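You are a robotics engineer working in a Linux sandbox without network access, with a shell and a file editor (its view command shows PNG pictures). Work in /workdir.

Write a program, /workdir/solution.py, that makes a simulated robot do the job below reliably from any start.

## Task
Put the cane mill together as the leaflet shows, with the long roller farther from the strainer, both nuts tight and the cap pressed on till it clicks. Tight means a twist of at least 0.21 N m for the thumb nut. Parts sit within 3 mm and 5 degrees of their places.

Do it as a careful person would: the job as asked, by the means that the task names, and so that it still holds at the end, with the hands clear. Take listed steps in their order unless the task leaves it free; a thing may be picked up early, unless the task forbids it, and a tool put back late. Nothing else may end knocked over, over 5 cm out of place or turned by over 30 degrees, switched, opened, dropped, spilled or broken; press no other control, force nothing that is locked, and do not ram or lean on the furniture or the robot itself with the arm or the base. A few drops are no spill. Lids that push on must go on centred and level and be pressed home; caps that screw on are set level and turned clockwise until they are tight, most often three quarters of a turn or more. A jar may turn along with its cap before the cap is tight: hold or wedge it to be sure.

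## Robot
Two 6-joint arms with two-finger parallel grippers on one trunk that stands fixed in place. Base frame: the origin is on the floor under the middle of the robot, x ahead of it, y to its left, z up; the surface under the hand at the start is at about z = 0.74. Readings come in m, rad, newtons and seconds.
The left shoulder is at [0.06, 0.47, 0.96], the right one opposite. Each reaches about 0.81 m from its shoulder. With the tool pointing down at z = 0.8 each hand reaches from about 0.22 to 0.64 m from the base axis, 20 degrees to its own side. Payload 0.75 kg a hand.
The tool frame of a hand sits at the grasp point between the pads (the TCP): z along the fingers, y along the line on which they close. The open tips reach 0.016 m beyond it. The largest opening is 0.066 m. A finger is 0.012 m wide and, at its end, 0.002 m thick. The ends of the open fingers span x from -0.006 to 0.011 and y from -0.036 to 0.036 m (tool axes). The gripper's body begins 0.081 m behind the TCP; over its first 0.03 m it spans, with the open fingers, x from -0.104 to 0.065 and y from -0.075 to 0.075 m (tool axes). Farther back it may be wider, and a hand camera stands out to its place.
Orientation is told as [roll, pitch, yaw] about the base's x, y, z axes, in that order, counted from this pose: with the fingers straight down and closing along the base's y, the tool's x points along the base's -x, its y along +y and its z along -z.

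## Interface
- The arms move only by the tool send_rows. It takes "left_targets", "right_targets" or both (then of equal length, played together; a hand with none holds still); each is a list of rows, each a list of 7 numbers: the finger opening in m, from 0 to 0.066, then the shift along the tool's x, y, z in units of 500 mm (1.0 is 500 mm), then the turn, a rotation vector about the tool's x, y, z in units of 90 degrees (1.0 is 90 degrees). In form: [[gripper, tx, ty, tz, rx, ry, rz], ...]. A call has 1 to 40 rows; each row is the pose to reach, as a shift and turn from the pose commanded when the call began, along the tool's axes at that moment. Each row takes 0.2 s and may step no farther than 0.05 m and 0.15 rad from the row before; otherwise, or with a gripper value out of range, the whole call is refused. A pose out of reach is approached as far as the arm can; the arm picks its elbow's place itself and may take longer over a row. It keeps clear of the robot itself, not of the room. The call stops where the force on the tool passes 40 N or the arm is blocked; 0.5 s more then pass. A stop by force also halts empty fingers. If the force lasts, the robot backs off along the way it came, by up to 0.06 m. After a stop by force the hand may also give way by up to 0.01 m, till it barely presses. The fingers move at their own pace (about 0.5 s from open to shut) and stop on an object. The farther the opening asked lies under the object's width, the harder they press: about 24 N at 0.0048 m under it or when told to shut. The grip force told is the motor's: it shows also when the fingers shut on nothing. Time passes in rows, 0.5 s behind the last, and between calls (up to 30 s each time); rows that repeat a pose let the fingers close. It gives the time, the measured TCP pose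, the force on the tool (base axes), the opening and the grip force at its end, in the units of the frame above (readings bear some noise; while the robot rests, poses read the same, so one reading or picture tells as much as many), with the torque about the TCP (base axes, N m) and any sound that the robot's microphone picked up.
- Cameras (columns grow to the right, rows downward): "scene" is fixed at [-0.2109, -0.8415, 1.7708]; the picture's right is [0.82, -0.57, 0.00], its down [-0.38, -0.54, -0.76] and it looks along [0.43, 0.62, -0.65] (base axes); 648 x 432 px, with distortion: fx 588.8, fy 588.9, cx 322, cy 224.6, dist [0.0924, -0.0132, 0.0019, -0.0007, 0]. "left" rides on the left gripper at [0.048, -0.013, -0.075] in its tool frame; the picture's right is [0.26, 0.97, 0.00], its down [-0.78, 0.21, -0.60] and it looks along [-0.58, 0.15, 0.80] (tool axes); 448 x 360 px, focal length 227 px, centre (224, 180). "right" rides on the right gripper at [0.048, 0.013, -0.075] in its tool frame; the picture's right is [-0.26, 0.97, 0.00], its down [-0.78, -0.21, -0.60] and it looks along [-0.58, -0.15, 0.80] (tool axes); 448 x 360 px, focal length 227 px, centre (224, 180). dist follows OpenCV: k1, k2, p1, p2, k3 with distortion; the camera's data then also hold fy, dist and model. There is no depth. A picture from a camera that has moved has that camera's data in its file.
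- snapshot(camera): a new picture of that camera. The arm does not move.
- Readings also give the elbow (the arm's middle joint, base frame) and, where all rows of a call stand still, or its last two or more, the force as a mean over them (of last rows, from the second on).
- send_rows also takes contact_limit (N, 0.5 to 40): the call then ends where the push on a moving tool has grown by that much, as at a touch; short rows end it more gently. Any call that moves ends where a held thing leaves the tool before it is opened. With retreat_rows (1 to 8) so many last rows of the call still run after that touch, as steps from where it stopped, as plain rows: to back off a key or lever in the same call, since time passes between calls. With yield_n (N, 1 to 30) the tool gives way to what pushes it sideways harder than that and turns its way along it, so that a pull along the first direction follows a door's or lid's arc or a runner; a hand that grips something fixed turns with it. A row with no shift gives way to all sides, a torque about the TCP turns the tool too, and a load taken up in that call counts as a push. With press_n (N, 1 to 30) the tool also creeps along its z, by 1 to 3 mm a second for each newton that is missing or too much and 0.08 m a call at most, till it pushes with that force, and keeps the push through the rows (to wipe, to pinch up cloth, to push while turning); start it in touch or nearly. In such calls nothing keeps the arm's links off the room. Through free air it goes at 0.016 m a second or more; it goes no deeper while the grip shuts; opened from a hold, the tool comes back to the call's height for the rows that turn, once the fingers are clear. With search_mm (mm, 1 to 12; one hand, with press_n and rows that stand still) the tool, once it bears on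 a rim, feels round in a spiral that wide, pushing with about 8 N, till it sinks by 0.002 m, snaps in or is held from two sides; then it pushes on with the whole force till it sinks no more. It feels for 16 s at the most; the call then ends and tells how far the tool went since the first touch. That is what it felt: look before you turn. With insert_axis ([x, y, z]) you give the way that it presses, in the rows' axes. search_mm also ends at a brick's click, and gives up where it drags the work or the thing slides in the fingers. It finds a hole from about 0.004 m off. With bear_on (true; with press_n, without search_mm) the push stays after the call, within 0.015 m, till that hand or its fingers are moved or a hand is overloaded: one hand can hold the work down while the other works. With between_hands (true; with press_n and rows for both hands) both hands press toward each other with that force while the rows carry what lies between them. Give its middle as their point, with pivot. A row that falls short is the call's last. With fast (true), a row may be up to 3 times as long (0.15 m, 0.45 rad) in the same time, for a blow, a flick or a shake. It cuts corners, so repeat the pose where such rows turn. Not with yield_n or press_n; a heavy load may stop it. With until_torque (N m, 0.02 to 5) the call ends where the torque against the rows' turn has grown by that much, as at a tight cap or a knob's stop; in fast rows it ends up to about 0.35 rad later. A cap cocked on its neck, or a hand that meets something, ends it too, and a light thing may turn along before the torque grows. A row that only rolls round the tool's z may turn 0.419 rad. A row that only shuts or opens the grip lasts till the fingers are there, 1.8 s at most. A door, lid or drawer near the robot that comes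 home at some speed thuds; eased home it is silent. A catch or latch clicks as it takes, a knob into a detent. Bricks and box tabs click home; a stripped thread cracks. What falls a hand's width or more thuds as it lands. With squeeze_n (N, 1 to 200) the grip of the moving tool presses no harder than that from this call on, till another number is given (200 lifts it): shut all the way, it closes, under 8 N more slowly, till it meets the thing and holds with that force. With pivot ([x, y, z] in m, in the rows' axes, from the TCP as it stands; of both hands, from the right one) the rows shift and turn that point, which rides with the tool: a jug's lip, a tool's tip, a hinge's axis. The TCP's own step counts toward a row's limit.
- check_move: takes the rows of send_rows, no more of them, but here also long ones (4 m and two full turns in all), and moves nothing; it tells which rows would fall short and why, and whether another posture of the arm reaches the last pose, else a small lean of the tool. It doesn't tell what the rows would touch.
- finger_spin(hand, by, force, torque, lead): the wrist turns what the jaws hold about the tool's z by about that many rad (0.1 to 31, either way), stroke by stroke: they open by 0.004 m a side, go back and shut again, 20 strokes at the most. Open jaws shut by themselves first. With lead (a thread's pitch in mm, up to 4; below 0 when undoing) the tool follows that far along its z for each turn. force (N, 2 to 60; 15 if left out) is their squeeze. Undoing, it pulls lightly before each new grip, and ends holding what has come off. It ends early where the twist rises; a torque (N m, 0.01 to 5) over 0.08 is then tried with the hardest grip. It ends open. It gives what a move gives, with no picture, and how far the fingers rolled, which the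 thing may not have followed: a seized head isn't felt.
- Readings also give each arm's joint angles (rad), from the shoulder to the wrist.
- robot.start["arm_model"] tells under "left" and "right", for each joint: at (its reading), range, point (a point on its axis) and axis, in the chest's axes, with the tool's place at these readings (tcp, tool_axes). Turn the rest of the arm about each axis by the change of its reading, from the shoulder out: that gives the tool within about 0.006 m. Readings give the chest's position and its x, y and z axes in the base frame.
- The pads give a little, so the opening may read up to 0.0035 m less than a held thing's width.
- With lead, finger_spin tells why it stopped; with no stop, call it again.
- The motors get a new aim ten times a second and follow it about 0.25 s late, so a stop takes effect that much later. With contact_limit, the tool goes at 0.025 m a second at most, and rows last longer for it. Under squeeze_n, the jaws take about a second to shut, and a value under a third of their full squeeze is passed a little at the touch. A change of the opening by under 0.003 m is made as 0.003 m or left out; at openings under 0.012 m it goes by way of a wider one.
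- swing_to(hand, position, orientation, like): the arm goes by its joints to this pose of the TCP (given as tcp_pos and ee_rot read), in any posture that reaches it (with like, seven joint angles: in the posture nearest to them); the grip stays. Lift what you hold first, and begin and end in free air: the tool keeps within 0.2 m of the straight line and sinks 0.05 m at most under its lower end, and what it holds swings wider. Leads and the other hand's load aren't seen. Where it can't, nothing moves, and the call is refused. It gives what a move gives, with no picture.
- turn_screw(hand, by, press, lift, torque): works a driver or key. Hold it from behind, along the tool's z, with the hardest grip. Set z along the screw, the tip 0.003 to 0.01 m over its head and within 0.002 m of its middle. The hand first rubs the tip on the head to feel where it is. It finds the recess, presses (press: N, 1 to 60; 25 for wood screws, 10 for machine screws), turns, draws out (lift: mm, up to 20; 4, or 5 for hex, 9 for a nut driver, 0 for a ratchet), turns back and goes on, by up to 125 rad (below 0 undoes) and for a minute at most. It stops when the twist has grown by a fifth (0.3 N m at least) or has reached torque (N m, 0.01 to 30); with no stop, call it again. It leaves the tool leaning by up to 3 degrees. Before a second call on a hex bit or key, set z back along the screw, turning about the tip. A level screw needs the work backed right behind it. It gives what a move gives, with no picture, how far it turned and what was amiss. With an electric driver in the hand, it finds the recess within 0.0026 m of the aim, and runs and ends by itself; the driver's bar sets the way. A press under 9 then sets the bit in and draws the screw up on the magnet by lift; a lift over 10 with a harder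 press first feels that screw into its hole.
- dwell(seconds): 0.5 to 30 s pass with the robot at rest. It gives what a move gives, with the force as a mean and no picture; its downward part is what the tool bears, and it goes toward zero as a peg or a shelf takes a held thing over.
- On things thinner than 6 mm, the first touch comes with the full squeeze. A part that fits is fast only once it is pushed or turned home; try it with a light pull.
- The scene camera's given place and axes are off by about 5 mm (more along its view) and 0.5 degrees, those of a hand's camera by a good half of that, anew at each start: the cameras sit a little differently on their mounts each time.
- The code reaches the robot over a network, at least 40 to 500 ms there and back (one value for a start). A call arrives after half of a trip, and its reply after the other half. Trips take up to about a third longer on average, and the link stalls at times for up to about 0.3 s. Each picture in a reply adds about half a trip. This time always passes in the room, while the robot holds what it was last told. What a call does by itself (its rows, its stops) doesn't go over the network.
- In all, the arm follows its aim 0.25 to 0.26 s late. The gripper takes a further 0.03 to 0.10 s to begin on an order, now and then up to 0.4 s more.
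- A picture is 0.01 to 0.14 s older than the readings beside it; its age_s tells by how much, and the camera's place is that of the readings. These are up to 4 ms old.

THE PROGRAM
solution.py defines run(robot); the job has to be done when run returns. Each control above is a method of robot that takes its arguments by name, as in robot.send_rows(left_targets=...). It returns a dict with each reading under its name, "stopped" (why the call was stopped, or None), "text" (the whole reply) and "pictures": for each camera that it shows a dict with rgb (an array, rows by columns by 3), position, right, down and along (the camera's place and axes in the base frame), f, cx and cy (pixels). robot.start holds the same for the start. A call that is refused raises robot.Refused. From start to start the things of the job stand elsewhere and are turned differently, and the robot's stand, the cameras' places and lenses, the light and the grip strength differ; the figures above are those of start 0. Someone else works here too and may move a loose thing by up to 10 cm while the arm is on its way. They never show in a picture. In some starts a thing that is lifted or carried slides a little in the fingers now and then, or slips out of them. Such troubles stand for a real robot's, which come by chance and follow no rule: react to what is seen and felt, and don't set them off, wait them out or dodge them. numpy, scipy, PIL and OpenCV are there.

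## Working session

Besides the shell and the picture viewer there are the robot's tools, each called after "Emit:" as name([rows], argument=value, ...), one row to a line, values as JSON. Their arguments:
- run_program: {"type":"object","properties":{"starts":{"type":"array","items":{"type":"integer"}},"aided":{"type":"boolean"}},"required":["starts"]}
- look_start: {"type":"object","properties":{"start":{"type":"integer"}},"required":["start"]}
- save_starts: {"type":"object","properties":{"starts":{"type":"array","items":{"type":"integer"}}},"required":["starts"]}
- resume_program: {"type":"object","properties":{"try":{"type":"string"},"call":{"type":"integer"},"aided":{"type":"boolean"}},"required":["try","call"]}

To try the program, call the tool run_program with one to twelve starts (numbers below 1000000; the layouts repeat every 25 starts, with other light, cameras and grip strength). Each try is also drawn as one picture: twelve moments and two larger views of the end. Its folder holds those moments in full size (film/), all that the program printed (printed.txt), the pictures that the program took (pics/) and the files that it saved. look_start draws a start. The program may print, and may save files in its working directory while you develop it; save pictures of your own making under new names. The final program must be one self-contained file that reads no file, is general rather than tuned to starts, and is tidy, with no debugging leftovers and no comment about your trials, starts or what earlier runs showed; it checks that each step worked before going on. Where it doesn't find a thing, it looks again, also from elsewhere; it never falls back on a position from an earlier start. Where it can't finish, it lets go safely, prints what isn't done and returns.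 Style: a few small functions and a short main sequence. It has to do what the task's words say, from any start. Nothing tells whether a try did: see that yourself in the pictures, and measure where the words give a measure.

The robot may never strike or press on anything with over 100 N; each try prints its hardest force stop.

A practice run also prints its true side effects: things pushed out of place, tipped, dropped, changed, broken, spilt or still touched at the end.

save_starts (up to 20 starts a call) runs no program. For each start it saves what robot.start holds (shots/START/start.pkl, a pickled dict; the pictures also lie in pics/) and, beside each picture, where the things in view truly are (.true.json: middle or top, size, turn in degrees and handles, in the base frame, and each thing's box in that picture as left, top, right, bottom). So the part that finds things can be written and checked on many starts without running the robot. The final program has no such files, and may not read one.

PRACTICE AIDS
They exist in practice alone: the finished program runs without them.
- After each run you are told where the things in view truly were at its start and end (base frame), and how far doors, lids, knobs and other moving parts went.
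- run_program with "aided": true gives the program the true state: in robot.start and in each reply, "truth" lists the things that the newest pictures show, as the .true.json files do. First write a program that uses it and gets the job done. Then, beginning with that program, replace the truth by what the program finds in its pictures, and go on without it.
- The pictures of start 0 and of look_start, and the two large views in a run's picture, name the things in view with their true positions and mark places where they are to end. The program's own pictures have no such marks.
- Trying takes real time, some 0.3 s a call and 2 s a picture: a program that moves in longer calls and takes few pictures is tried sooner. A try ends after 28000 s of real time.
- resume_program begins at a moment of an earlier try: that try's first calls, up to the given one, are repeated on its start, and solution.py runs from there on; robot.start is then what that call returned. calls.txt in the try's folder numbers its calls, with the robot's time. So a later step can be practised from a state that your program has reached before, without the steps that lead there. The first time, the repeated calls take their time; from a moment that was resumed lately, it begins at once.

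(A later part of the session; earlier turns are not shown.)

```bash
cd /workdir && ls && wc -l src/*.py
```

```text
build.py
d.sh
dev
lay.py
lay2.py
pics
plot.py
runs
shots
solution.py
src
start0
v
   106 src/a_geom.py
    94 src/b_shape.py
    65 src/c_parts.py
   129 src/d_fit.py
   127 src/e_kin.py
   109 src/e_room.py
   216 src/f_arm.py
   196 src/g_plan.py
    70 src/h_calib.py
   150 src/i_cell.py
   165 src/j_find.py
   161 src/k_hold.py
   137 src/l_survey.py
   179 src/m_steps.py
   104 src/n_nuts.py
   110 src/o_main.py
  2118 total
```

```bash
cd /workdir && cat src/m_steps.py src/o_main.py
```

```text
# ---------------------------------------------------------------- putting parts in their seats

# Shifts to try where a part catches, with a turn in units of what each kind can bear.
PROBES = np.c_[np.r_[[[0, 0]] * 2, 1.3 * polygon(5)[[0, 2, 4, 1, 3]], 2.6 * polygon(7, 0.4)[[0, 3, 6, 2, 5, 1, 4]]] * MM,
               [0, 0, 1, -1, 0, 2, -2, 0, 1, -1, 0, 1, -1, 0]]
PROBE_TURNS = {"bridge": 0.005, "guide": 0.015, "gear": 0.06, "crank": 0.06}
# What is pressed home: the height of its top, the fingers' opening and their sways (mm).
PRESSES = {"bush": (19, 21, (9, -2, 6)), "cap": (16.5, 3, ())}


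class Insertion:
    """Brings a held part into its seat, by where the hand's camera sees the mill."""

    def __init__(self, hold, seat, rehearsed=None):
        self.hold, self.cell, self.seat, self.blind = hold, hold.cell, seat, rehearsed is not None
        if not hold.choose_goal(self.cell.goals(seat), seat):
            raise Setback(f"the {seat.kind} cannot be set in as it is held")
        self.place, self.seen = inverse(self.cell.mill) @ hold.goal, rehearsed if self.blind else self.cell.mill
        self.probes = PROBES * [1, 1, PROBE_TURNS.get(seat.kind, 0)]
        hold.goal = self.seen @ self.place

    def look(self):
        hold = self.hold
        view = hold.look()
        cover = hold.shape.at(hold.arm.tool)
        self.seen = self.cell.sight_mill(view, self.seen, cover, 0.05 if self.blind else 1)
        hold.goal = self.seen @ self.place
        if self.seat.shaft:
            shaft = self.cell.sight_turn(view, self.cell.seated(self.seat.shaft)[0], self.seen, cover)
            self.place = self.place @ pose(yaw=wrap(yaw_of(inverse(hold.goal) @ shaft), np.pi / 2) * (self.seat.kind in KEYED))
            hold.goal = self.seen @ self.place
            hold.goal[:2, 3] = apply(shaft, [0, 0, 0.13])[:2]
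        P(' mill', mm(difference(self.seen, self.cell.mill))[:3], 'f %.2f' % self.cell.found, 'ERR', mm(self.hold.error))  # dbg

    def approach(self):
        hold, gate = self.hold, self.seat.gates[0]
        hold.hover(gate + 0.012)
        self.look()
        if hold.error[2] > gate + 0.035:
            hold.step(hold.error[2] - 0.008)
        hold.step(min(hold.error[2] - 0.002, gate + 0.009))
        self.look()

    def thread(self, gate):
        """Gets the part past a height at which it may catch. Gives the probe that did it."""
        hold, depth = self.hold, max(gate - 0.003, self.seat.drop)
        for count, probe in enumerate(self.probes):
            if count:
                hold.arm.relax()
                hold.step(gate + 0.005, probe)
                self.look()
            hold.centre(gate + 0.002, probe, 4 if gate == self.seat.gates[0] else 3)
            truth(hold.part, hold.goal)  # dbg
            if hold.sink(depth, probe) and hold.look() and hold.error[2] < depth + 0.0015:
                return probe
        hold.step(self.seat.rise)
        raise Setback(f"the {self.seat.kind} does not go in")

    def mesh(self, other):
        """Turns the held gear, and its roller with it, till its teeth stand over the other gear's gaps."""
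        hold, roller = self.hold, self.cell.seated(self.seat.shaft)[0]
        hold.sink(0.016)
        self.cell.sight_turn(hold.look(), other, self.seen, hold.shape.at(hold.arm.tool))
        turn = wrap(np.pi / 12 - yaw_of(inverse(self.cell.mill) @ other.pose) - yaw_of(self.place), np.pi / 6)
        P(' mesh %.1f' % np.degrees(turn))  # dbg
        self.place, roller.pose = self.place @ pose(yaw=turn), roller.pose @ pose(yaw=turn)
        hold.goal = hold.goal @ pose(yaw=turn + np.clip(turn, -0.07, 0.07))
        hold.arm.glide(hold.tool_for(0.013))
        hold.goal = hold.goal @ pose(yaw=-np.clip(turn, -0.07, 0.07))

    def lower(self, probe):
        """Takes the part down the rest of the way."""
        hold, drop = self.hold, self.seat.drop
        for height in np.linspace(hold.error[2], drop, 1 + int(np.ceil(max(hold.error[2] - drop, 0) / 0.009)))[1:]:
            if not any(hold.sink(height, probe + extra) or hold.error[2] < drop + 0.0015 for extra in self.probes[1:8]):
                hold.step(self.seat.rise)
                raise Setback(f"the {self.seat.kind} does not go down")

    def run(self):
        hold, seat = self.hold, self.seat
        self.approach()
        probe = [self.thread(gate) for gate in seat.gates][-1] * [1, 1, 0]
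        for other in self.cell.seated("gear") if seat.kind == "gear" else ():
            self.mesh(other)
        self.lower(probe)
        hold.arm.clicked = False
        if seat.kind == "cap":
            hold.arm.lean(8, hold.pose[:3, 3])
            P(' cap', mm(hold.error)); truth(hold.part, hold.goal)  # dbg
        hold.part.pose, hold.part.seat = self.cell.mill @ self.place, seat
        hold.release()


def inspect(cell, arm, part):
    """A seated part's place and its pose, as the hand's camera sees them. A part that is not there is forgotten."""
    view = arm.look()
    seen = cell.sight_mill(view, cell.mill, part.shape, without=part)
    place, others = seen @ inverse(cell.mill) @ part.pose, cell.assembly(part).at(seen)
    guesses = [raised(T, height) for height in (0, 0.006, 0.012) for T in lookalikes(part.kind, place) if T[2, 2] > 0]
    T, found, _ = max((fit(SHAPES[part.kind], guess, [view], [0.0007, 0.0007, 0.003, 0.03, 0.03, 0.1], others, search=4) for guess in guesses),
                      key=lambda result: result[1])
    note('placed', arm, view, part.kind, T, found, cell)  # dbg
    P(' placed', mm(difference(T, place)), 'f %.2f %.2f' % (cell.found, found)); truth(part)  # dbg
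    if found < 0.38:
        cell.parts.remove(part)
        raise Setback(f"the {part.kind} is not in its seat")
    if part.kind not in ("bridge", "guide"):
        part.pose = part.pose @ pose(yaw=yaw_of(inverse(place) @ T))
    return place, T


def lowest_corner(axes):
    """The point of the fingertips that meets a level face first."""
    weights = np.exp(-(TIP_CORNERS - TIP_CORNERS.mean(0)) @ axes[2] / 0.001)
    return weights @ TIP_CORNERS / weights.sum()


def stand_over(cell, part):
    """Brings a hand over a seated part, from where its fingertips can come down on the part's top. Gives that arm."""
    top, opening, _ = PRESSES.get(part.kind, (edge_points(SHAPES[part.kind])[:, 2].max() / MM, 30, ()))
    heading, tilt = (angles.ravel() for angles in np.meshgrid(np.arange(HEADINGS) * 2 * np.pi / HEADINGS, np.radians(TILTS[3:11])))
    tools = np.array([pose(apply(part.pose, top * MM * UP) - axes @ lowest_corner(axes), axes) for axes in aimed(heading, tilt)])
    terrain, choices = cell.terrain(part), []
    for arm in cell.arms:
        q = np.nan_to_num(arm.backward(tools))
        scores = np.minimum(merits(arm, terrain, tools, opening * MM + 0.004, 0.035), 0.5) - 0.4 * tilt - 0.1 * np.abs(q[:, 3])
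        scores += 0.2 * (arm is cell.busy) - 0.03 * np.abs(q - arm.q).sum(1) + cell.whim() * cell.dice.random(len(q))
        choices.append((scores.max(), arm, tools[scores.argmax()]))
    _, arm, T = max(choices, key=lambda choice: choice[0])
    P(' stand over', arm.side, '%.2f tilt %.0f' % (_, np.degrees(np.pi - tilt_of(T))))  # dbg
    cell.use(arm)
    cell.travel(arm, moved(raised(T, 0.035), -0.004 * arm.outward(T)), cell.terrain())
    return arm


def press(arm, T, kind, force):
    """Sets the fingertips down on a part in this pose, toward its high side, leans on it and rises again."""
    (top, opening, sways), axes = PRESSES[kind], arm.tool[:3, :3]
    ahead = unit(np.cross(axes[:, 1], UP))
    ahead *= np.sign(ahead @ arm.outward(T))
    point, tip = apply(T, top * MM * UP) + ahead * np.clip(-0.08 * T[:3, 2] @ ahead, -0.005, 0.005) * bool(sways), lowest_corner(axes)
    tool = pose(point - axes @ tip, axes)
    arm.glide(raised(tool, 0.012), max(opening * MM, 0.034 * bool(sways)))
    arm.nudge(raised(tool, 0.006), tip, opening=opening * MM)
    arm.nudge(raised(tool, 0.002), tip)
    arm.nudge(raised(tool, -0.002), tip)
    err = lambda A: mm((apply(A, tip) - point) @ np.c_[ahead, np.cross(UP, ahead), UP]); before = err(arm.tool)  # dbg
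    arm.lean(force, tip, [ahead * sway * MM for sway in sways])
    P(' leant', before, err(arm.tool))  # dbg
    arm.glide(raised(arm.tool, 0.01))
    arm.glide(raised(tool, 0.035), OPEN)


def press_home(cell, part):
    """Presses a bush till it sits flat, or the cap till it clicks, a little harder each time."""
    clicked = cell.busy.clicked
    arm = stand_over(cell, part)
    for count, force in enumerate((13, 14, 16, 18, 20, 22, 0)):
        place, T = inspect(cell, arm, part)
        flat = (T - place)[2, 3] < 0.0013 + 0.0003 * count and tilt_of(inverse(place) @ T) < 0.04 + 0.007 * count
        if (clicked or arm.clicked) if part.kind == "cap" else flat:
            return
        if force:
            press(arm, T, part.kind, force)
    raise Setback(f"the {part.kind} does not go home")


def check_seated(cell, part):
    """Makes sure that a part has come down in its seat; if not, it counts as loose again."""
    arm = cell.busy if cell.setbacks == 0 else stand_over(cell, part)
    for _ in range(2):
        place, T = inspect(cell, arm, part)
        if (T - place)[2, 3] < 0.0035:
            return
        arm = stand_over(cell, part)
    part.pose, part.seat = part.pose @ inverse(place) @ T, None
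    raise Setback(f"the {part.kind} sits too high")


# ---------------------------------------------------------------- the job

MOST_ACTIONS, MOST_SETBACKS = 20, 7


def rehearse(cell, plan):
    """The bridge hides the mill from the hand that holds it, so that hand looks at the mill beforehand, from the same posture."""
    cell.travel(plan.arm, raised(plan.goal @ plan.tool, plan.seat.gates[0]), cell.terrain())
    return cell.sight_mill(plan.arm.look(), cell.mill)


def carry(cell, plan):
    """Takes a part to its seat, or to a spot on the way there."""
    P('=====', plan.part.kind, plan.arm.side, 'seat' if plan.seat else 'RELAY', 'score %.2f' % plan.score, 'w', mm(plan.grip.width), 'from', mm(plan.start[:3, 3]), 'tilts', [round(180 - np.degrees(tilt_of(T @ plan.tool))) for T in (plan.start, plan.goal)], 't', plan.arm.reply['time_s'])  # dbg
    cell.use(plan.arm)
    rehearsed = rehearse(cell, plan) if plan.seat and plan.part.kind == "bridge" else None
    hold = take(cell, plan)
    if hold and plan.seat:
        Insertion(hold, plan.seat, rehearsed).run()
    elif hold:
        hold.put_down(turns_of(plan.part.kind, plan.goal))


def secure(cell, part):
    if part.kind == "nut":
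        Tightening(cell, part).run()
    elif part.kind in PRESSES:
        press_home(cell, part)
    else:
        check_seated(cell, part)


def free_hand(cell):
    """Puts down what is still in the fingers, or forgets what has left them."""
    arm = cell.busy
    if cell.hold and cell.hold.firm:
        arm.relax()
        cell.hold.put_down()
    elif cell.hold:
        cell.parts.remove(cell.hold.part)
        arm.burden, cell.hold = 0.0, None
    if arm.opening == 0:
        arm.grip(min(arm.width + 0.01, OPEN))
    arm.relax()


def recover(cell, seat):
    """Looks where things went wrong. A part that has fallen into its seat counts as put there."""
    place = cell.busy.tool[:3, 3]
    free_hand(cell)
    look_about(cell, place, None if cell.occupant(seat) else seat)
    for part in [] if cell.occupant(seat) else cell.loose(seat.kind):
        T = min(cell.goals(seat), key=lambda goal: np.linalg.norm(difference(goal, part.pose)))
        gap = difference(part.pose, T)
        if np.linalg.norm(gap[:2]) < 0.004 and gap[2] < (0.016 if seat.kind in (*PRESSES, "nut") else 0.003) and np.linalg.norm(gap[3:5]) < 0.25:
            part.pose, part.seat = T, seat


def advance(cell, seat):
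    """Does the next thing toward filling a seat. Tells when it is done."""
    if cell.area is None:
        survey(cell)
    elif part := cell.occupant(seat):
        secure(cell, part)
        return True
    elif cell.loose(seat.kind):
        carry(cell, plan_ahead(cell, seat) or choose(cell, seat))
    else:
        identify(cell, sum((look_round(cell, arm) for arm in cell.arms), []), seat)
        if not cell.loose(seat.kind):
            raise Setback(f"the {seat.kind} is nowhere to be seen")
    return False


def fill(cell, seat):
    """Tells whether the seat got filled."""
    cell.setbacks, troubled = 0, False
    for _ in range(MOST_ACTIONS):
        try:
            if troubled and cell.area is not None:
                recover(cell, seat)
            troubled = False
            if advance(cell, seat):
                return True
        except Setback as trouble:
            print(f"{seat.kind}: {trouble}")
            P('SETBACK', trouble)  # dbg
            cell.setbacks, troubled = cell.setbacks + 1, True
            if cell.setbacks > MOST_SETBACKS:
                break
    return False


def withdraw(cell):
    for _ in range(3):
        try:
            free_hand(cell)
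            return cell.park(cell.busy)
        except Setback as trouble:
            print(f"withdrawing: {trouble}")


def run(robot):
    cell, left = Cell(robot), list(SEATS)
    while left and fill(cell, left[0]):
        left.pop(0)
    withdraw(cell)
    print("Not done: " + ", ".join(seat.kind for seat in left) if left else "The mill is put together.")
```

```bash
cd /workdir && cat src/f_arm.py src/i_cell.py
```

```text
# ---------------------------------------------------------------- moving an arm

OPEN = 0.066
PAD = np.array([3.5, 0, 11]) * MM
ROW_SHIFT, ROW_TURN, MOST_ROWS, SETTLING_ROWS = 0.049, 0.147, 40, 3
STIFFNESS, STRAIN_SHARES = np.array([43, 265, 227, 40, 37, 10]), np.array([1, 1, 0.85, 1, 0.6, 0])
RUNG, RUNGS = 0.02, (0, 1, 3, 5, 8, 11, 14)
REVERSAL_COSTS = np.array([3, 20, 14, 0, 0, 0])


class Arm(Linkage):
    """Moves the tool to true poses, allowing for the slack that friction leaves in each joint."""

    def __init__(self, robot, side):
        super().__init__(robot.start, side)
        self.robot, self.opening, self.burden, self.clicked = robot, OPEN, 0.0, False
        self.read(robot.start)
        self.heading, self.wanted, self.aim = np.zeros(6), self.q, self.q

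    def read(self, reply):
        self.reply, self.q = reply, self.angles(reply)
        self.width = reply[self.side + "_gripper_width"]

    @property
    def tool(self):
        return self.true_pose(self.q)

    def slack(self, q, heading):
        """How far the joints stay from their aim while they turn this way."""
        lever = self.loads(q)
        middle = np.array([0, 0.044 * lever[1], 0.018 * lever[2], 0, 0.001, 0])
        play = np.array([0.0018, 0.002 + 0.033 * lever[1], 0.0063, 0.0013, 0.0028, 0.0024])
        sag = -self.jacobian(q)[2] * self.burden / STIFFNESS
        return middle + sag - heading * (play + np.abs(sag) * [0, 0.49, 0.2, 0.1, 0.1, 0])

    def heading_for(self, q):
        heading = np.where(np.abs(q - self.wanted) > 0.0003, np.sign(q - self.wanted), self.heading)
        return np.maximum(heading, [-1, 1 if self.burden and self.steepest > -np.inf else -1, -1, -1, -1, -1])

    def steps(self, start, end, pace):
        """Joint angles from start to end, no more than a part of a row's length apart."""
        gap = difference(self.forward(end), self.forward(start))
        count = max(np.linalg.norm(gap[:3]) / ROW_SHIFT, np.linalg.norm(gap[3:]) / ROW_TURN, *np.abs(end - start) / 0.2) / pace
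        count = int(count) + 1
        while True:
            angles = np.linspace(start, end, count + 1)
            poses = [self.forward(q) for q in angles]
            gaps = np.array([difference(a, b) for a, b in zip(poses, poses[1:])]).reshape(-1, 2, 3)
            if np.all(np.linalg.norm(gaps, axis=2) < [ROW_SHIFT, ROW_TURN]):
                return list(angles[1:])
            count += 1

    def send(self, aims, openings, **options):
        origin = inverse(self.forward(self.aim))
        shifts = [origin @ self.forward(aim) for aim in aims]
        rows = [[opening, *T[:3, 3] / 0.5, *rotvec(T) / (np.pi / 2)] for opening, T in zip(openings, shifts)]
        try:
            self.read(self.robot.send_rows(**{self.side + "_targets": np.array(rows, float).tolist()}, **options))
        except self.robot.Refused as refusal:
            raise Setback(f"a move was refused: {refusal}") from None
        self.aim, self.opening = aims[-1], openings[-1]
        self.clicked |= "click" in self.reply["text"]
        if "heard" in self.reply["text"]: P('HEARD', extra(self.reply))  # dbg
        if self.reply["stopped"]:
            P('STOPPED', self.reply["stopped"])  # dbg
            self.heading, self.wanted, self.aim = np.zeros(6), self.q, self.q
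        return self.reply["stopped"]

    def follow(self, path, opening=None, pace=0.8, free=True, **options):
        """Goes through joint readings. In free air, the readings at the end correct the aim."""
        aims, opening = [self.aim], self.opening if opening is None else opening
        for q in path:
            self.heading = self.heading_for(q)
            taut = self.wanted - self.slack(self.wanted, self.heading)
            if np.abs(taut - aims[-1]).max() > 0.012:
                aims += self.steps(aims[-1], taut, 1.0)
            aims += self.steps(aims[-1], q - self.slack(q, self.heading), pace)
            self.wanted = q
        aims += aims[-1:] * SETTLING_ROWS
        for first in range(1, len(aims), MOST_ROWS):
            batch = aims[first:first + MOST_ROWS]
            if self.send(batch, [opening] * len(batch), **options):
                raise Setback(self.reply["stopped"])
        if free:
            self.relax()

    def glide(self, T, opening=None, step=0.02, **options):
        """Goes straight to a true pose."""
        start = self.true_pose(self.wanted)
        gap = difference(T, start)
        count = 1 + int(max(np.linalg.norm(gap[:3]) / step, np.linalg.norm(gap[3:]) / 0.1))
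        return self.follow([self.readings_for(moved(start, gap[:3] * t, gap[3:] * t)) for t in np.arange(1, count + 1) / count],
                           opening, **options)

    @property
    def steepest(self):
        """The least angle that the shoulder can rise to. Overloaded, it can only hold and sink."""
        return self.q[1] if self.moment(self.q + self.misreading(self.q), self.burden) > SHOULDER_TORQUE else -np.inf

    def column(self, q):
        """Readings from q upward, a rung apart: straight up where the arm can, else in the shoulder's arc or the elbow's."""
        path, steepest = [q], self.steepest
        while len(path) <= RUNGS[-1]:
            T = self.true_pose(q)
            higher = self.backward(raised(T, RUNG)) - self.misreading(q)
            if self.ease(higher) < -0.15 or (self.burden and higher[1] > q[1] - 0.008):
                higher = self.levelled(q - [0, RUNG / 0.55, 0, 0, 0, 0], T[2, :3])
            if higher[1] < steepest:
                higher = self.levelled(np.r_[q[:2], max(q[2] - RUNG / 0.25, 0.3), q[3:]], T[2, :3])
            path.append(q := higher if self.ease(higher) > min(self.ease(q), -0.3) else q)
        return path

    def crossing(self, start, end, level):
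        """Readings from start to end. An overloaded shoulder rises first; a load is kept level."""
        corner = np.r_[start[0], end[1], start[2:]] if self.burden and end[1] < start[1] else start
        legs = [np.linspace(a, b, int(np.ceil(np.abs(b - a).max() / 0.06)) + 1)[1:] for a, b in ((start, corner), (corner, end))]
        path, ups = np.concatenate(legs + [[end]]), [self.true_pose(q)[2, :3] for q in (start, end)]
        return [self.levelled(q, up) if level else q for q, up in zip(path, unit(np.linspace(*ups, len(path))))]

    def risks(self, path, terrain, balls):
        """What each step of a path risks by closeness, by a joint's end, or by an overloaded shoulder having to rise."""
        path = np.array(path)
        stalls = (np.diff(path[:, 1], prepend=path[0, 1]) < -0.005) & (self.moment(path, self.burden) > SHOULDER_TORQUE + 0.3)
        ends = np.any((path < self.limits[:, 0]) | (path > self.limits[:, 1] + 0.02), 1)
        return 5 * np.exp(-self.clearance(terrain, np.array([self.true_pose(q) for q in path]), balls) / 0.008) + 10 * (stalls | ends)

    def route(self, T, terrain, load, rungs):
        """The way to a tool pose that risks least, crossing over at one of these rungs: its risk, its rise and crossing, and its descent."""
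        balls = gripper_balls(OPEN) if load is None else np.r_[gripper_balls(self.width), load_balls(load)]
        up, down, ways = self.column(self.q), self.column(self.readings_for(T)), []
        up_risks, down_risks = (np.minimum(risks, 1 + 9 * (risks > 10)) + 0.05 for risks in
                                (self.risks(up, terrain, balls), self.risks(down[::-1], terrain, balls)[::-1]))
        for i, j in itertools.product(rungs, rungs):
            risk = up_risks[:i + 1].sum() + down_risks[:j + 1].sum()
            if all(risk < way[0] for way in ways):
                across = self.crossing(up[i], down[j], load is not None)
                ways.append((risk + self.risks(across, terrain, balls).sum(), up[1:i + 1] + across, down[:j][::-1]))
        return min(ways, key=lambda way: way[0])

    def nearest(self, T, point, moving, leeway):
        """The readings that bring a point of the tool closest to its place in pose T by these joints, and the misfit."""
        q, scale = self.wanted, 1 / np.array([0.00025] * 3 + [leeway[0], *leeway])
        for _ in range(4):
            gap = difference(T @ pose(point), self.true_pose(q) @ pose(point)) * scale
            J = self.jacobian(q + self.misreading(q), point) * scale[:, None] * moving
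            q = q + np.linalg.solve(J.T @ J + 4 * np.eye(6), J.T @ gap)
        return q, gap @ gap

    def nudge(self, T, point=PAD, leeway=(0.008, 0.02), opening=None, free=True):
        """A short, exact move of a point of the tool. The tool leans and turns a little rather than let a big joint turn back."""
        choices = []
        for big in itertools.product((1, 0), repeat=3):
            q, misfit = self.nearest(T, point, np.r_[big, 1, 1, 1], leeway)
            heading = self.heading_for(q)
            rising = 1e5 if q[1] < min(self.steepest, self.wanted[1]) - 0.0003 else 40 * (heading[1] < 0)
            choices.append((misfit + sum(big) + rising + (heading != self.heading) @ REVERSAL_COSTS, q))
        q = min(choices, key=lambda choice: choice[0])[1]
        count = 1 + int(np.linalg.norm(T[:3, 3] - self.true_pose(self.wanted)[:3, 3]) / 0.003)
        return self.follow(np.linspace(self.wanted, q, count + 1)[1:], opening, free=free)

    def swayed(self, aim, point, shifts):
        """The aim changed so that the wrist shifts a point of the tool by each of these level shifts."""
        J = self.jacobian(self.q + self.misreading(self.q), point)[:2, 3:5]
        aims = np.tile(aim, (len(shifts), 1))
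        aims[:, 3:5] += np.asarray(shifts)[:, :2] @ J @ np.linalg.inv(J.T @ J + 0.001 * np.eye(2))
        return list(aims)

    def wiggle(self, size, point):
        """Rubs a point of the tool about, quickly along the arm and slowly across it, where the arm is softer."""
        phase, outward = np.linspace(0, 2 * np.pi, 33)[1:, None], about(2, self.q[0])
        shifts = (size + 0.001) * np.sin(8 * phase) * outward[:, 0] + 2 * size * np.sin(phase) * outward[:, 1]
        aims = self.swayed(self.aim, point, shifts) + [self.aim] * SETTLING_ROWS
        return self.send(aims, [self.opening] * len(aims))

    def lean(self, force, point, sways=()):
        """Bears straight down with a point of the tool by straining each joint as that force would, and eases off.

        Meanwhile the wrist sways that point by these level shifts. Gives the tool's pose under the load.
        """
        strain = self.jacobian(self.q + self.misreading(self.q), point)[2] * -force / STIFFNESS * STRAIN_SHARES
        self.heading = np.where(np.abs(strain) > 0.004, np.sign(strain), self.heading)
        rest = self.q - self.slack(self.q, self.heading)
        aims = self.steps(self.aim, rest, 1) + list(np.linspace(rest, rest + strain, 3 + int(force / 4))[1:])
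        for aim in self.swayed(aims[-1], point, sways) if len(sways) else []:
            aims += list(np.linspace(aims[-1], aim, 4)[1:]) + [aim]
        aims += aims[-1:] * SETTLING_ROWS
        self.send(aims, [self.opening] * len(aims))
        pressed = self.tool
        P('  lean', force, self.reply.get(self.side + '_mean force'), extra(self.reply))  # dbg
        aims = list(np.linspace(self.aim, self.q - self.slack(self.q, self.heading), 4)[1:])
        self.send(aims, [self.opening] * len(aims))
        self.wanted = self.q
        return pressed

    def relax(self):
        """Takes the pose that the tool has come to as the one wanted."""
        self.wanted, self.aim = self.q, self.q - self.slack(self.q, self.heading)

    def grip(self, opening, rows=3):
        self.send([self.aim] * rows, [opening] * rows)

    def view(self, picture, q):
        view = View(picture, self.mount)
        view.mask = finger_mask(view, self.width)
        view.arm, view.q, view.camera = self, q, self.true_pose(q) @ self.mount
        view.picture = picture  # dbg
        return view

    def snapshot(self):
        picture = self.robot.snapshot(camera=self.side)["pictures"][self.side]
        self.q = self.sharpened(self.q, camera_pose(picture) @ inverse(self.given_mount))
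        return picture, self.q

    def look(self):
        return self.view(*self.snapshot())


# ---------------------------------------------------------------- the work place

class Seat:
    """A part's place in the mill, the heights over it at which the part may catch, the height to let go at (mm),
    and the roller whose shaft it goes over."""

    def __init__(self, kind, place, gates, drop=3.5, shaft=None):
        self.kind, self.place, self.gates, self.drop = kind, pose(np.array(place) * MM), np.array(gates) * MM, drop * MM
        self.rise, self.shaft = self.gates[0] + 0.012, shaft


SEATS = ([Seat("bush", (0, y, 47), [11], 9) for y in (SEAT_Y, -SEAT_Y)] + [Seat("strainer", (-46.2, -71.9, 31.7), [12])]
         + [Seat(SHORT, (0, -SEAT_Y, 50.3), [16.5]), Seat(LONG, (0, SEAT_Y, 50.3), [16.5])]
         + [Seat("guide", (-51, 0, 43.6), [15]), Seat("bridge", (0, 0, 136), [70, 25])]
         + [Seat("bush", (0, SEAT_Y, 135.9), [70, 59], 15, LONG), Seat("bush", (0, -SEAT_Y, 135.9), [42], 15, SHORT)]
         + [Seat("nut", (0, y, 146.6), [14], 10) for y in (POST_Y, -POST_Y)]
         + [Seat("gear", (0, SEAT_Y, 156), [49.5, 39], 4, LONG), Seat("gear", (0, -SEAT_Y, 156), [21.6], 4, SHORT)]
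         + [Seat("crank", (0, SEAT_Y, 178), [27.5, 17], 4, LONG), Seat("cap", (0, SEAT_Y, 195), [10.5], 7, LONG)])
KEYED, THREAD = ("gear", "crank"), 7.5 * MM


class Part:
    """A part as it was last seen or left. A nut's height is the length of thread that it has yet to run down."""

    def __init__(self, kind, T):
        self.kind, self.pose, self.seat, self.height = kind, T, None, THREAD

    @property
    def shape(self):
        return SHAPES[self.kind].at(self.pose)


def lookalikes(kind, T):
    """The poses that a part may truly have when it seems from afar to have this one."""
    twists = {"gear": (0, -30, 30), "nut": (0, -12, 12), LONG: range(-45, 45, 15), SHORT: range(-45, 45, 15)}.get(kind, (0,))
    poses = [T @ pose(yaw=np.radians(twist)) for twist in twists]
    flipped = pose(UP * edge_points(SHAPES[kind])[:, 2].max(), about(0, np.pi))
    return poses + [twisted @ flipped for twisted in poses if kind in ("bush", "nut", "cap", "gear")]


class Cell:
    """The two arms and what is known of the things on the table."""

    def __init__(self, robot):
        self.arms = [Arm(robot, side) for side in ("left", "right")]
        self.busy, self.hold = self.arms[1], None
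        self.mill, self.table, self.area, self.parts, self.fixtures = None, None, None, [], []
        self.setbacks, self.dice = 0, np.random.default_rng(0)

    def whim(self):
        """A chance share in a choice's score, so that a way that fails is not tried over and over."""
        return self.dice.uniform(0, 0.12 * self.setbacks)

    def loose(self, kind):
        return [part for part in self.parts if part.kind == kind and not part.seat]

    def seated(self, kind):
        return [part for part in self.parts if part.kind == kind and part.seat]

    def occupant(self, seat):
        return next((part for part in self.parts if part.seat is seat), None)

    def missing(self):
        return list((collections.Counter(seat.kind for seat in SEATS) - collections.Counter(part.kind for part in self.parts)).elements())

    def on_mill(self, part):
        return np.all(np.abs(apply(inverse(self.mill), part.pose[:3, 3])[:2] - TRAY.mean(0) * MM) < np.ptp(TRAY, axis=0) * MM / 2)

    def shapes(self, without=None):
        return [UNKNOWN if self.mill is None else BASE.at(self.mill)] + [part.shape for part in self.parts if part is not without]

    def terrain(self, without=None):
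        return Terrain([STAND] + self.fixtures + self.shapes(without))

    def assembly(self, without=None):
        """The mill as far as it is built, in its own frame."""
        return sum((part.shape.at(inverse(self.mill)) for part in self.parts if part.seat and part is not without), BASE)

    def goals(self, seat):
        """The poses in which a part fits a seat."""
        T = self.mill @ seat.place
        for shaft in self.seated(seat.shaft):
            T[:3, :3] = shaft.pose[:3, :3]
        return spins(T, 4) if seat.kind in KEYED else turns_of(seat.kind, T, 2 * HEADINGS)

    def spots(self, part, tilt):
        """Poses in which a part, so tilted, would lie on the table and clear of the other things."""
        balls = load_balls(SHAPES[part.kind])
        attitudes = [about(2, 2 * np.pi * k / HEADINGS) @ about(1, side) for side in {tilt, -tilt} for k in range(HEADINGS)]
        points = [balls[:, :3] @ R.T for R in attitudes]
        places = np.stack(np.meshgrid(*(np.arange(low, high, 0.045) for low, high in zip(*self.area))), -1).reshape(-1, 2)
        terrain, spots = self.terrain(part), []
        for R, body in zip(attitudes, points):
            middle = (body.min(0) + body.max(0)) / 2
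            free = terrain.gaps(np.c_[places, np.full(len(places), TABLE_Z + 0.02)][:, None] + (body - middle)[::3] * [1, 1, 0]).min(1) > 0.0199
            spots += [pose([*place - middle[:2], TABLE_Z - body[:, 2].min()], R) for place in places[free]]
        return np.array(spots)

    def travel(self, arm, T, terrain, load=None, rungs=RUNGS[1:]):
        """Rises, crosses over and comes down to a tool pose, by the way that keeps clearest."""
        risk, across, descent = arm.route(T, terrain, load, rungs)
        if rungs[0]: P(' travel risk %.1f' % risk, len(across), len(descent))  # dbg
        arm.follow(across, pace=0.6 if arm.burden else 0.8 if descent else 0.95)
        if descent or (load is None and arm.opening < OPEN):
            arm.follow(descent, OPEN if load is None else None)

    def park(self, arm):
        self.travel(arm, pose([0.3, arm.shoulder[1] * 0.95, 1.08], aimed(0, 0.2)), self.terrain(), rungs=RUNGS)

    def use(self, arm):
        if self.busy is not arm:
            self.park(self.busy)
        self.busy = arm

    def sight_mill(self, view, guess, cover=None, doubt=1.0, without=None):
        """Where this arm, in this posture, sees the mill."""
        T, found, _ = fit(self.assembly(without), guess, [view], np.repeat([0.003, 0.008], 3) * doubt, cover, search=5 * (doubt > 0.5), reaches=(4, 3, 2))
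        note('mill', self.busy, view, 'base', T, found, self); self.found = found  # dbg
        if found < 0.3 and doubt > 0.5:
            raise Setback("the mill is not where it was")
        return T

    def sight_part(self, view, part, guesses, doubt, search):
        """Finds a loose part anew from close by, or else forgets it."""
        near = [other.shape for other in self.parts if other is not part and np.linalg.norm(other.pose[:3, 3] - part.pose[:3, 3]) < 0.2]
        sway = 0.008 if abs(np.cos(tilt_of(part.pose))) > 0.995 else 0.08
        T, found, _ = max((fit(SHAPES[part.kind], guess, [view], [doubt, doubt, 0.004, sway, sway, 8 * doubt], sum(near, BASE.at(self.mill)),
                               search=search, reaches=(6, 4, 3, 2)) for guess in guesses), key=lambda result: result[1])
        note('table', self.busy, view, part.kind, T, found, self)  # dbg
        P(' see', mm(difference(T, part.pose)), 'f %.2f' % found)  # dbg
        if found < 0.42 - FAINTNESS.get(part.kind, 0):
            self.parts.remove(part)
            raise Setback(f"the {part.kind} is not where it was")
        part.pose = T

    def sight_turn(self, view, part, seen, cover):
        """Measures how a seated roller or gear is turned. Gives its pose as the arm sees it."""
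        place, others = seen @ inverse(self.mill) @ part.pose, self.assembly(part).at(seen) + cover
        period = np.pi / 2 if part.kind in SHAFT_ENDS else np.pi / 6
        T, found, count = max((fit(SHAFT_ENDS.get(part.kind, SHAPES[part.kind]), place @ pose(yaw=yaw), [view],
                                   [0.0007, 0.0007, 0.001, 0.001, 0.001, 0.15], others, search=2, reaches=(3, 2, 2))
                               for yaw in np.arange(-3, 3) * period / 6), key=lambda result: result[1])
        P('  turn', part.kind, mm(difference(T, place)), 'f %.2f' % found, count, 'yaw %.0f' % np.degrees(yaw_of(T))); truth(part)  # dbg
        note('shaft', self.busy, view, part.kind, T, found, self)  # dbg
        if found < 0.45 or count < 25:
            return place
        part.pose = part.pose @ pose(yaw=yaw_of(inverse(place) @ T))
        return T
```

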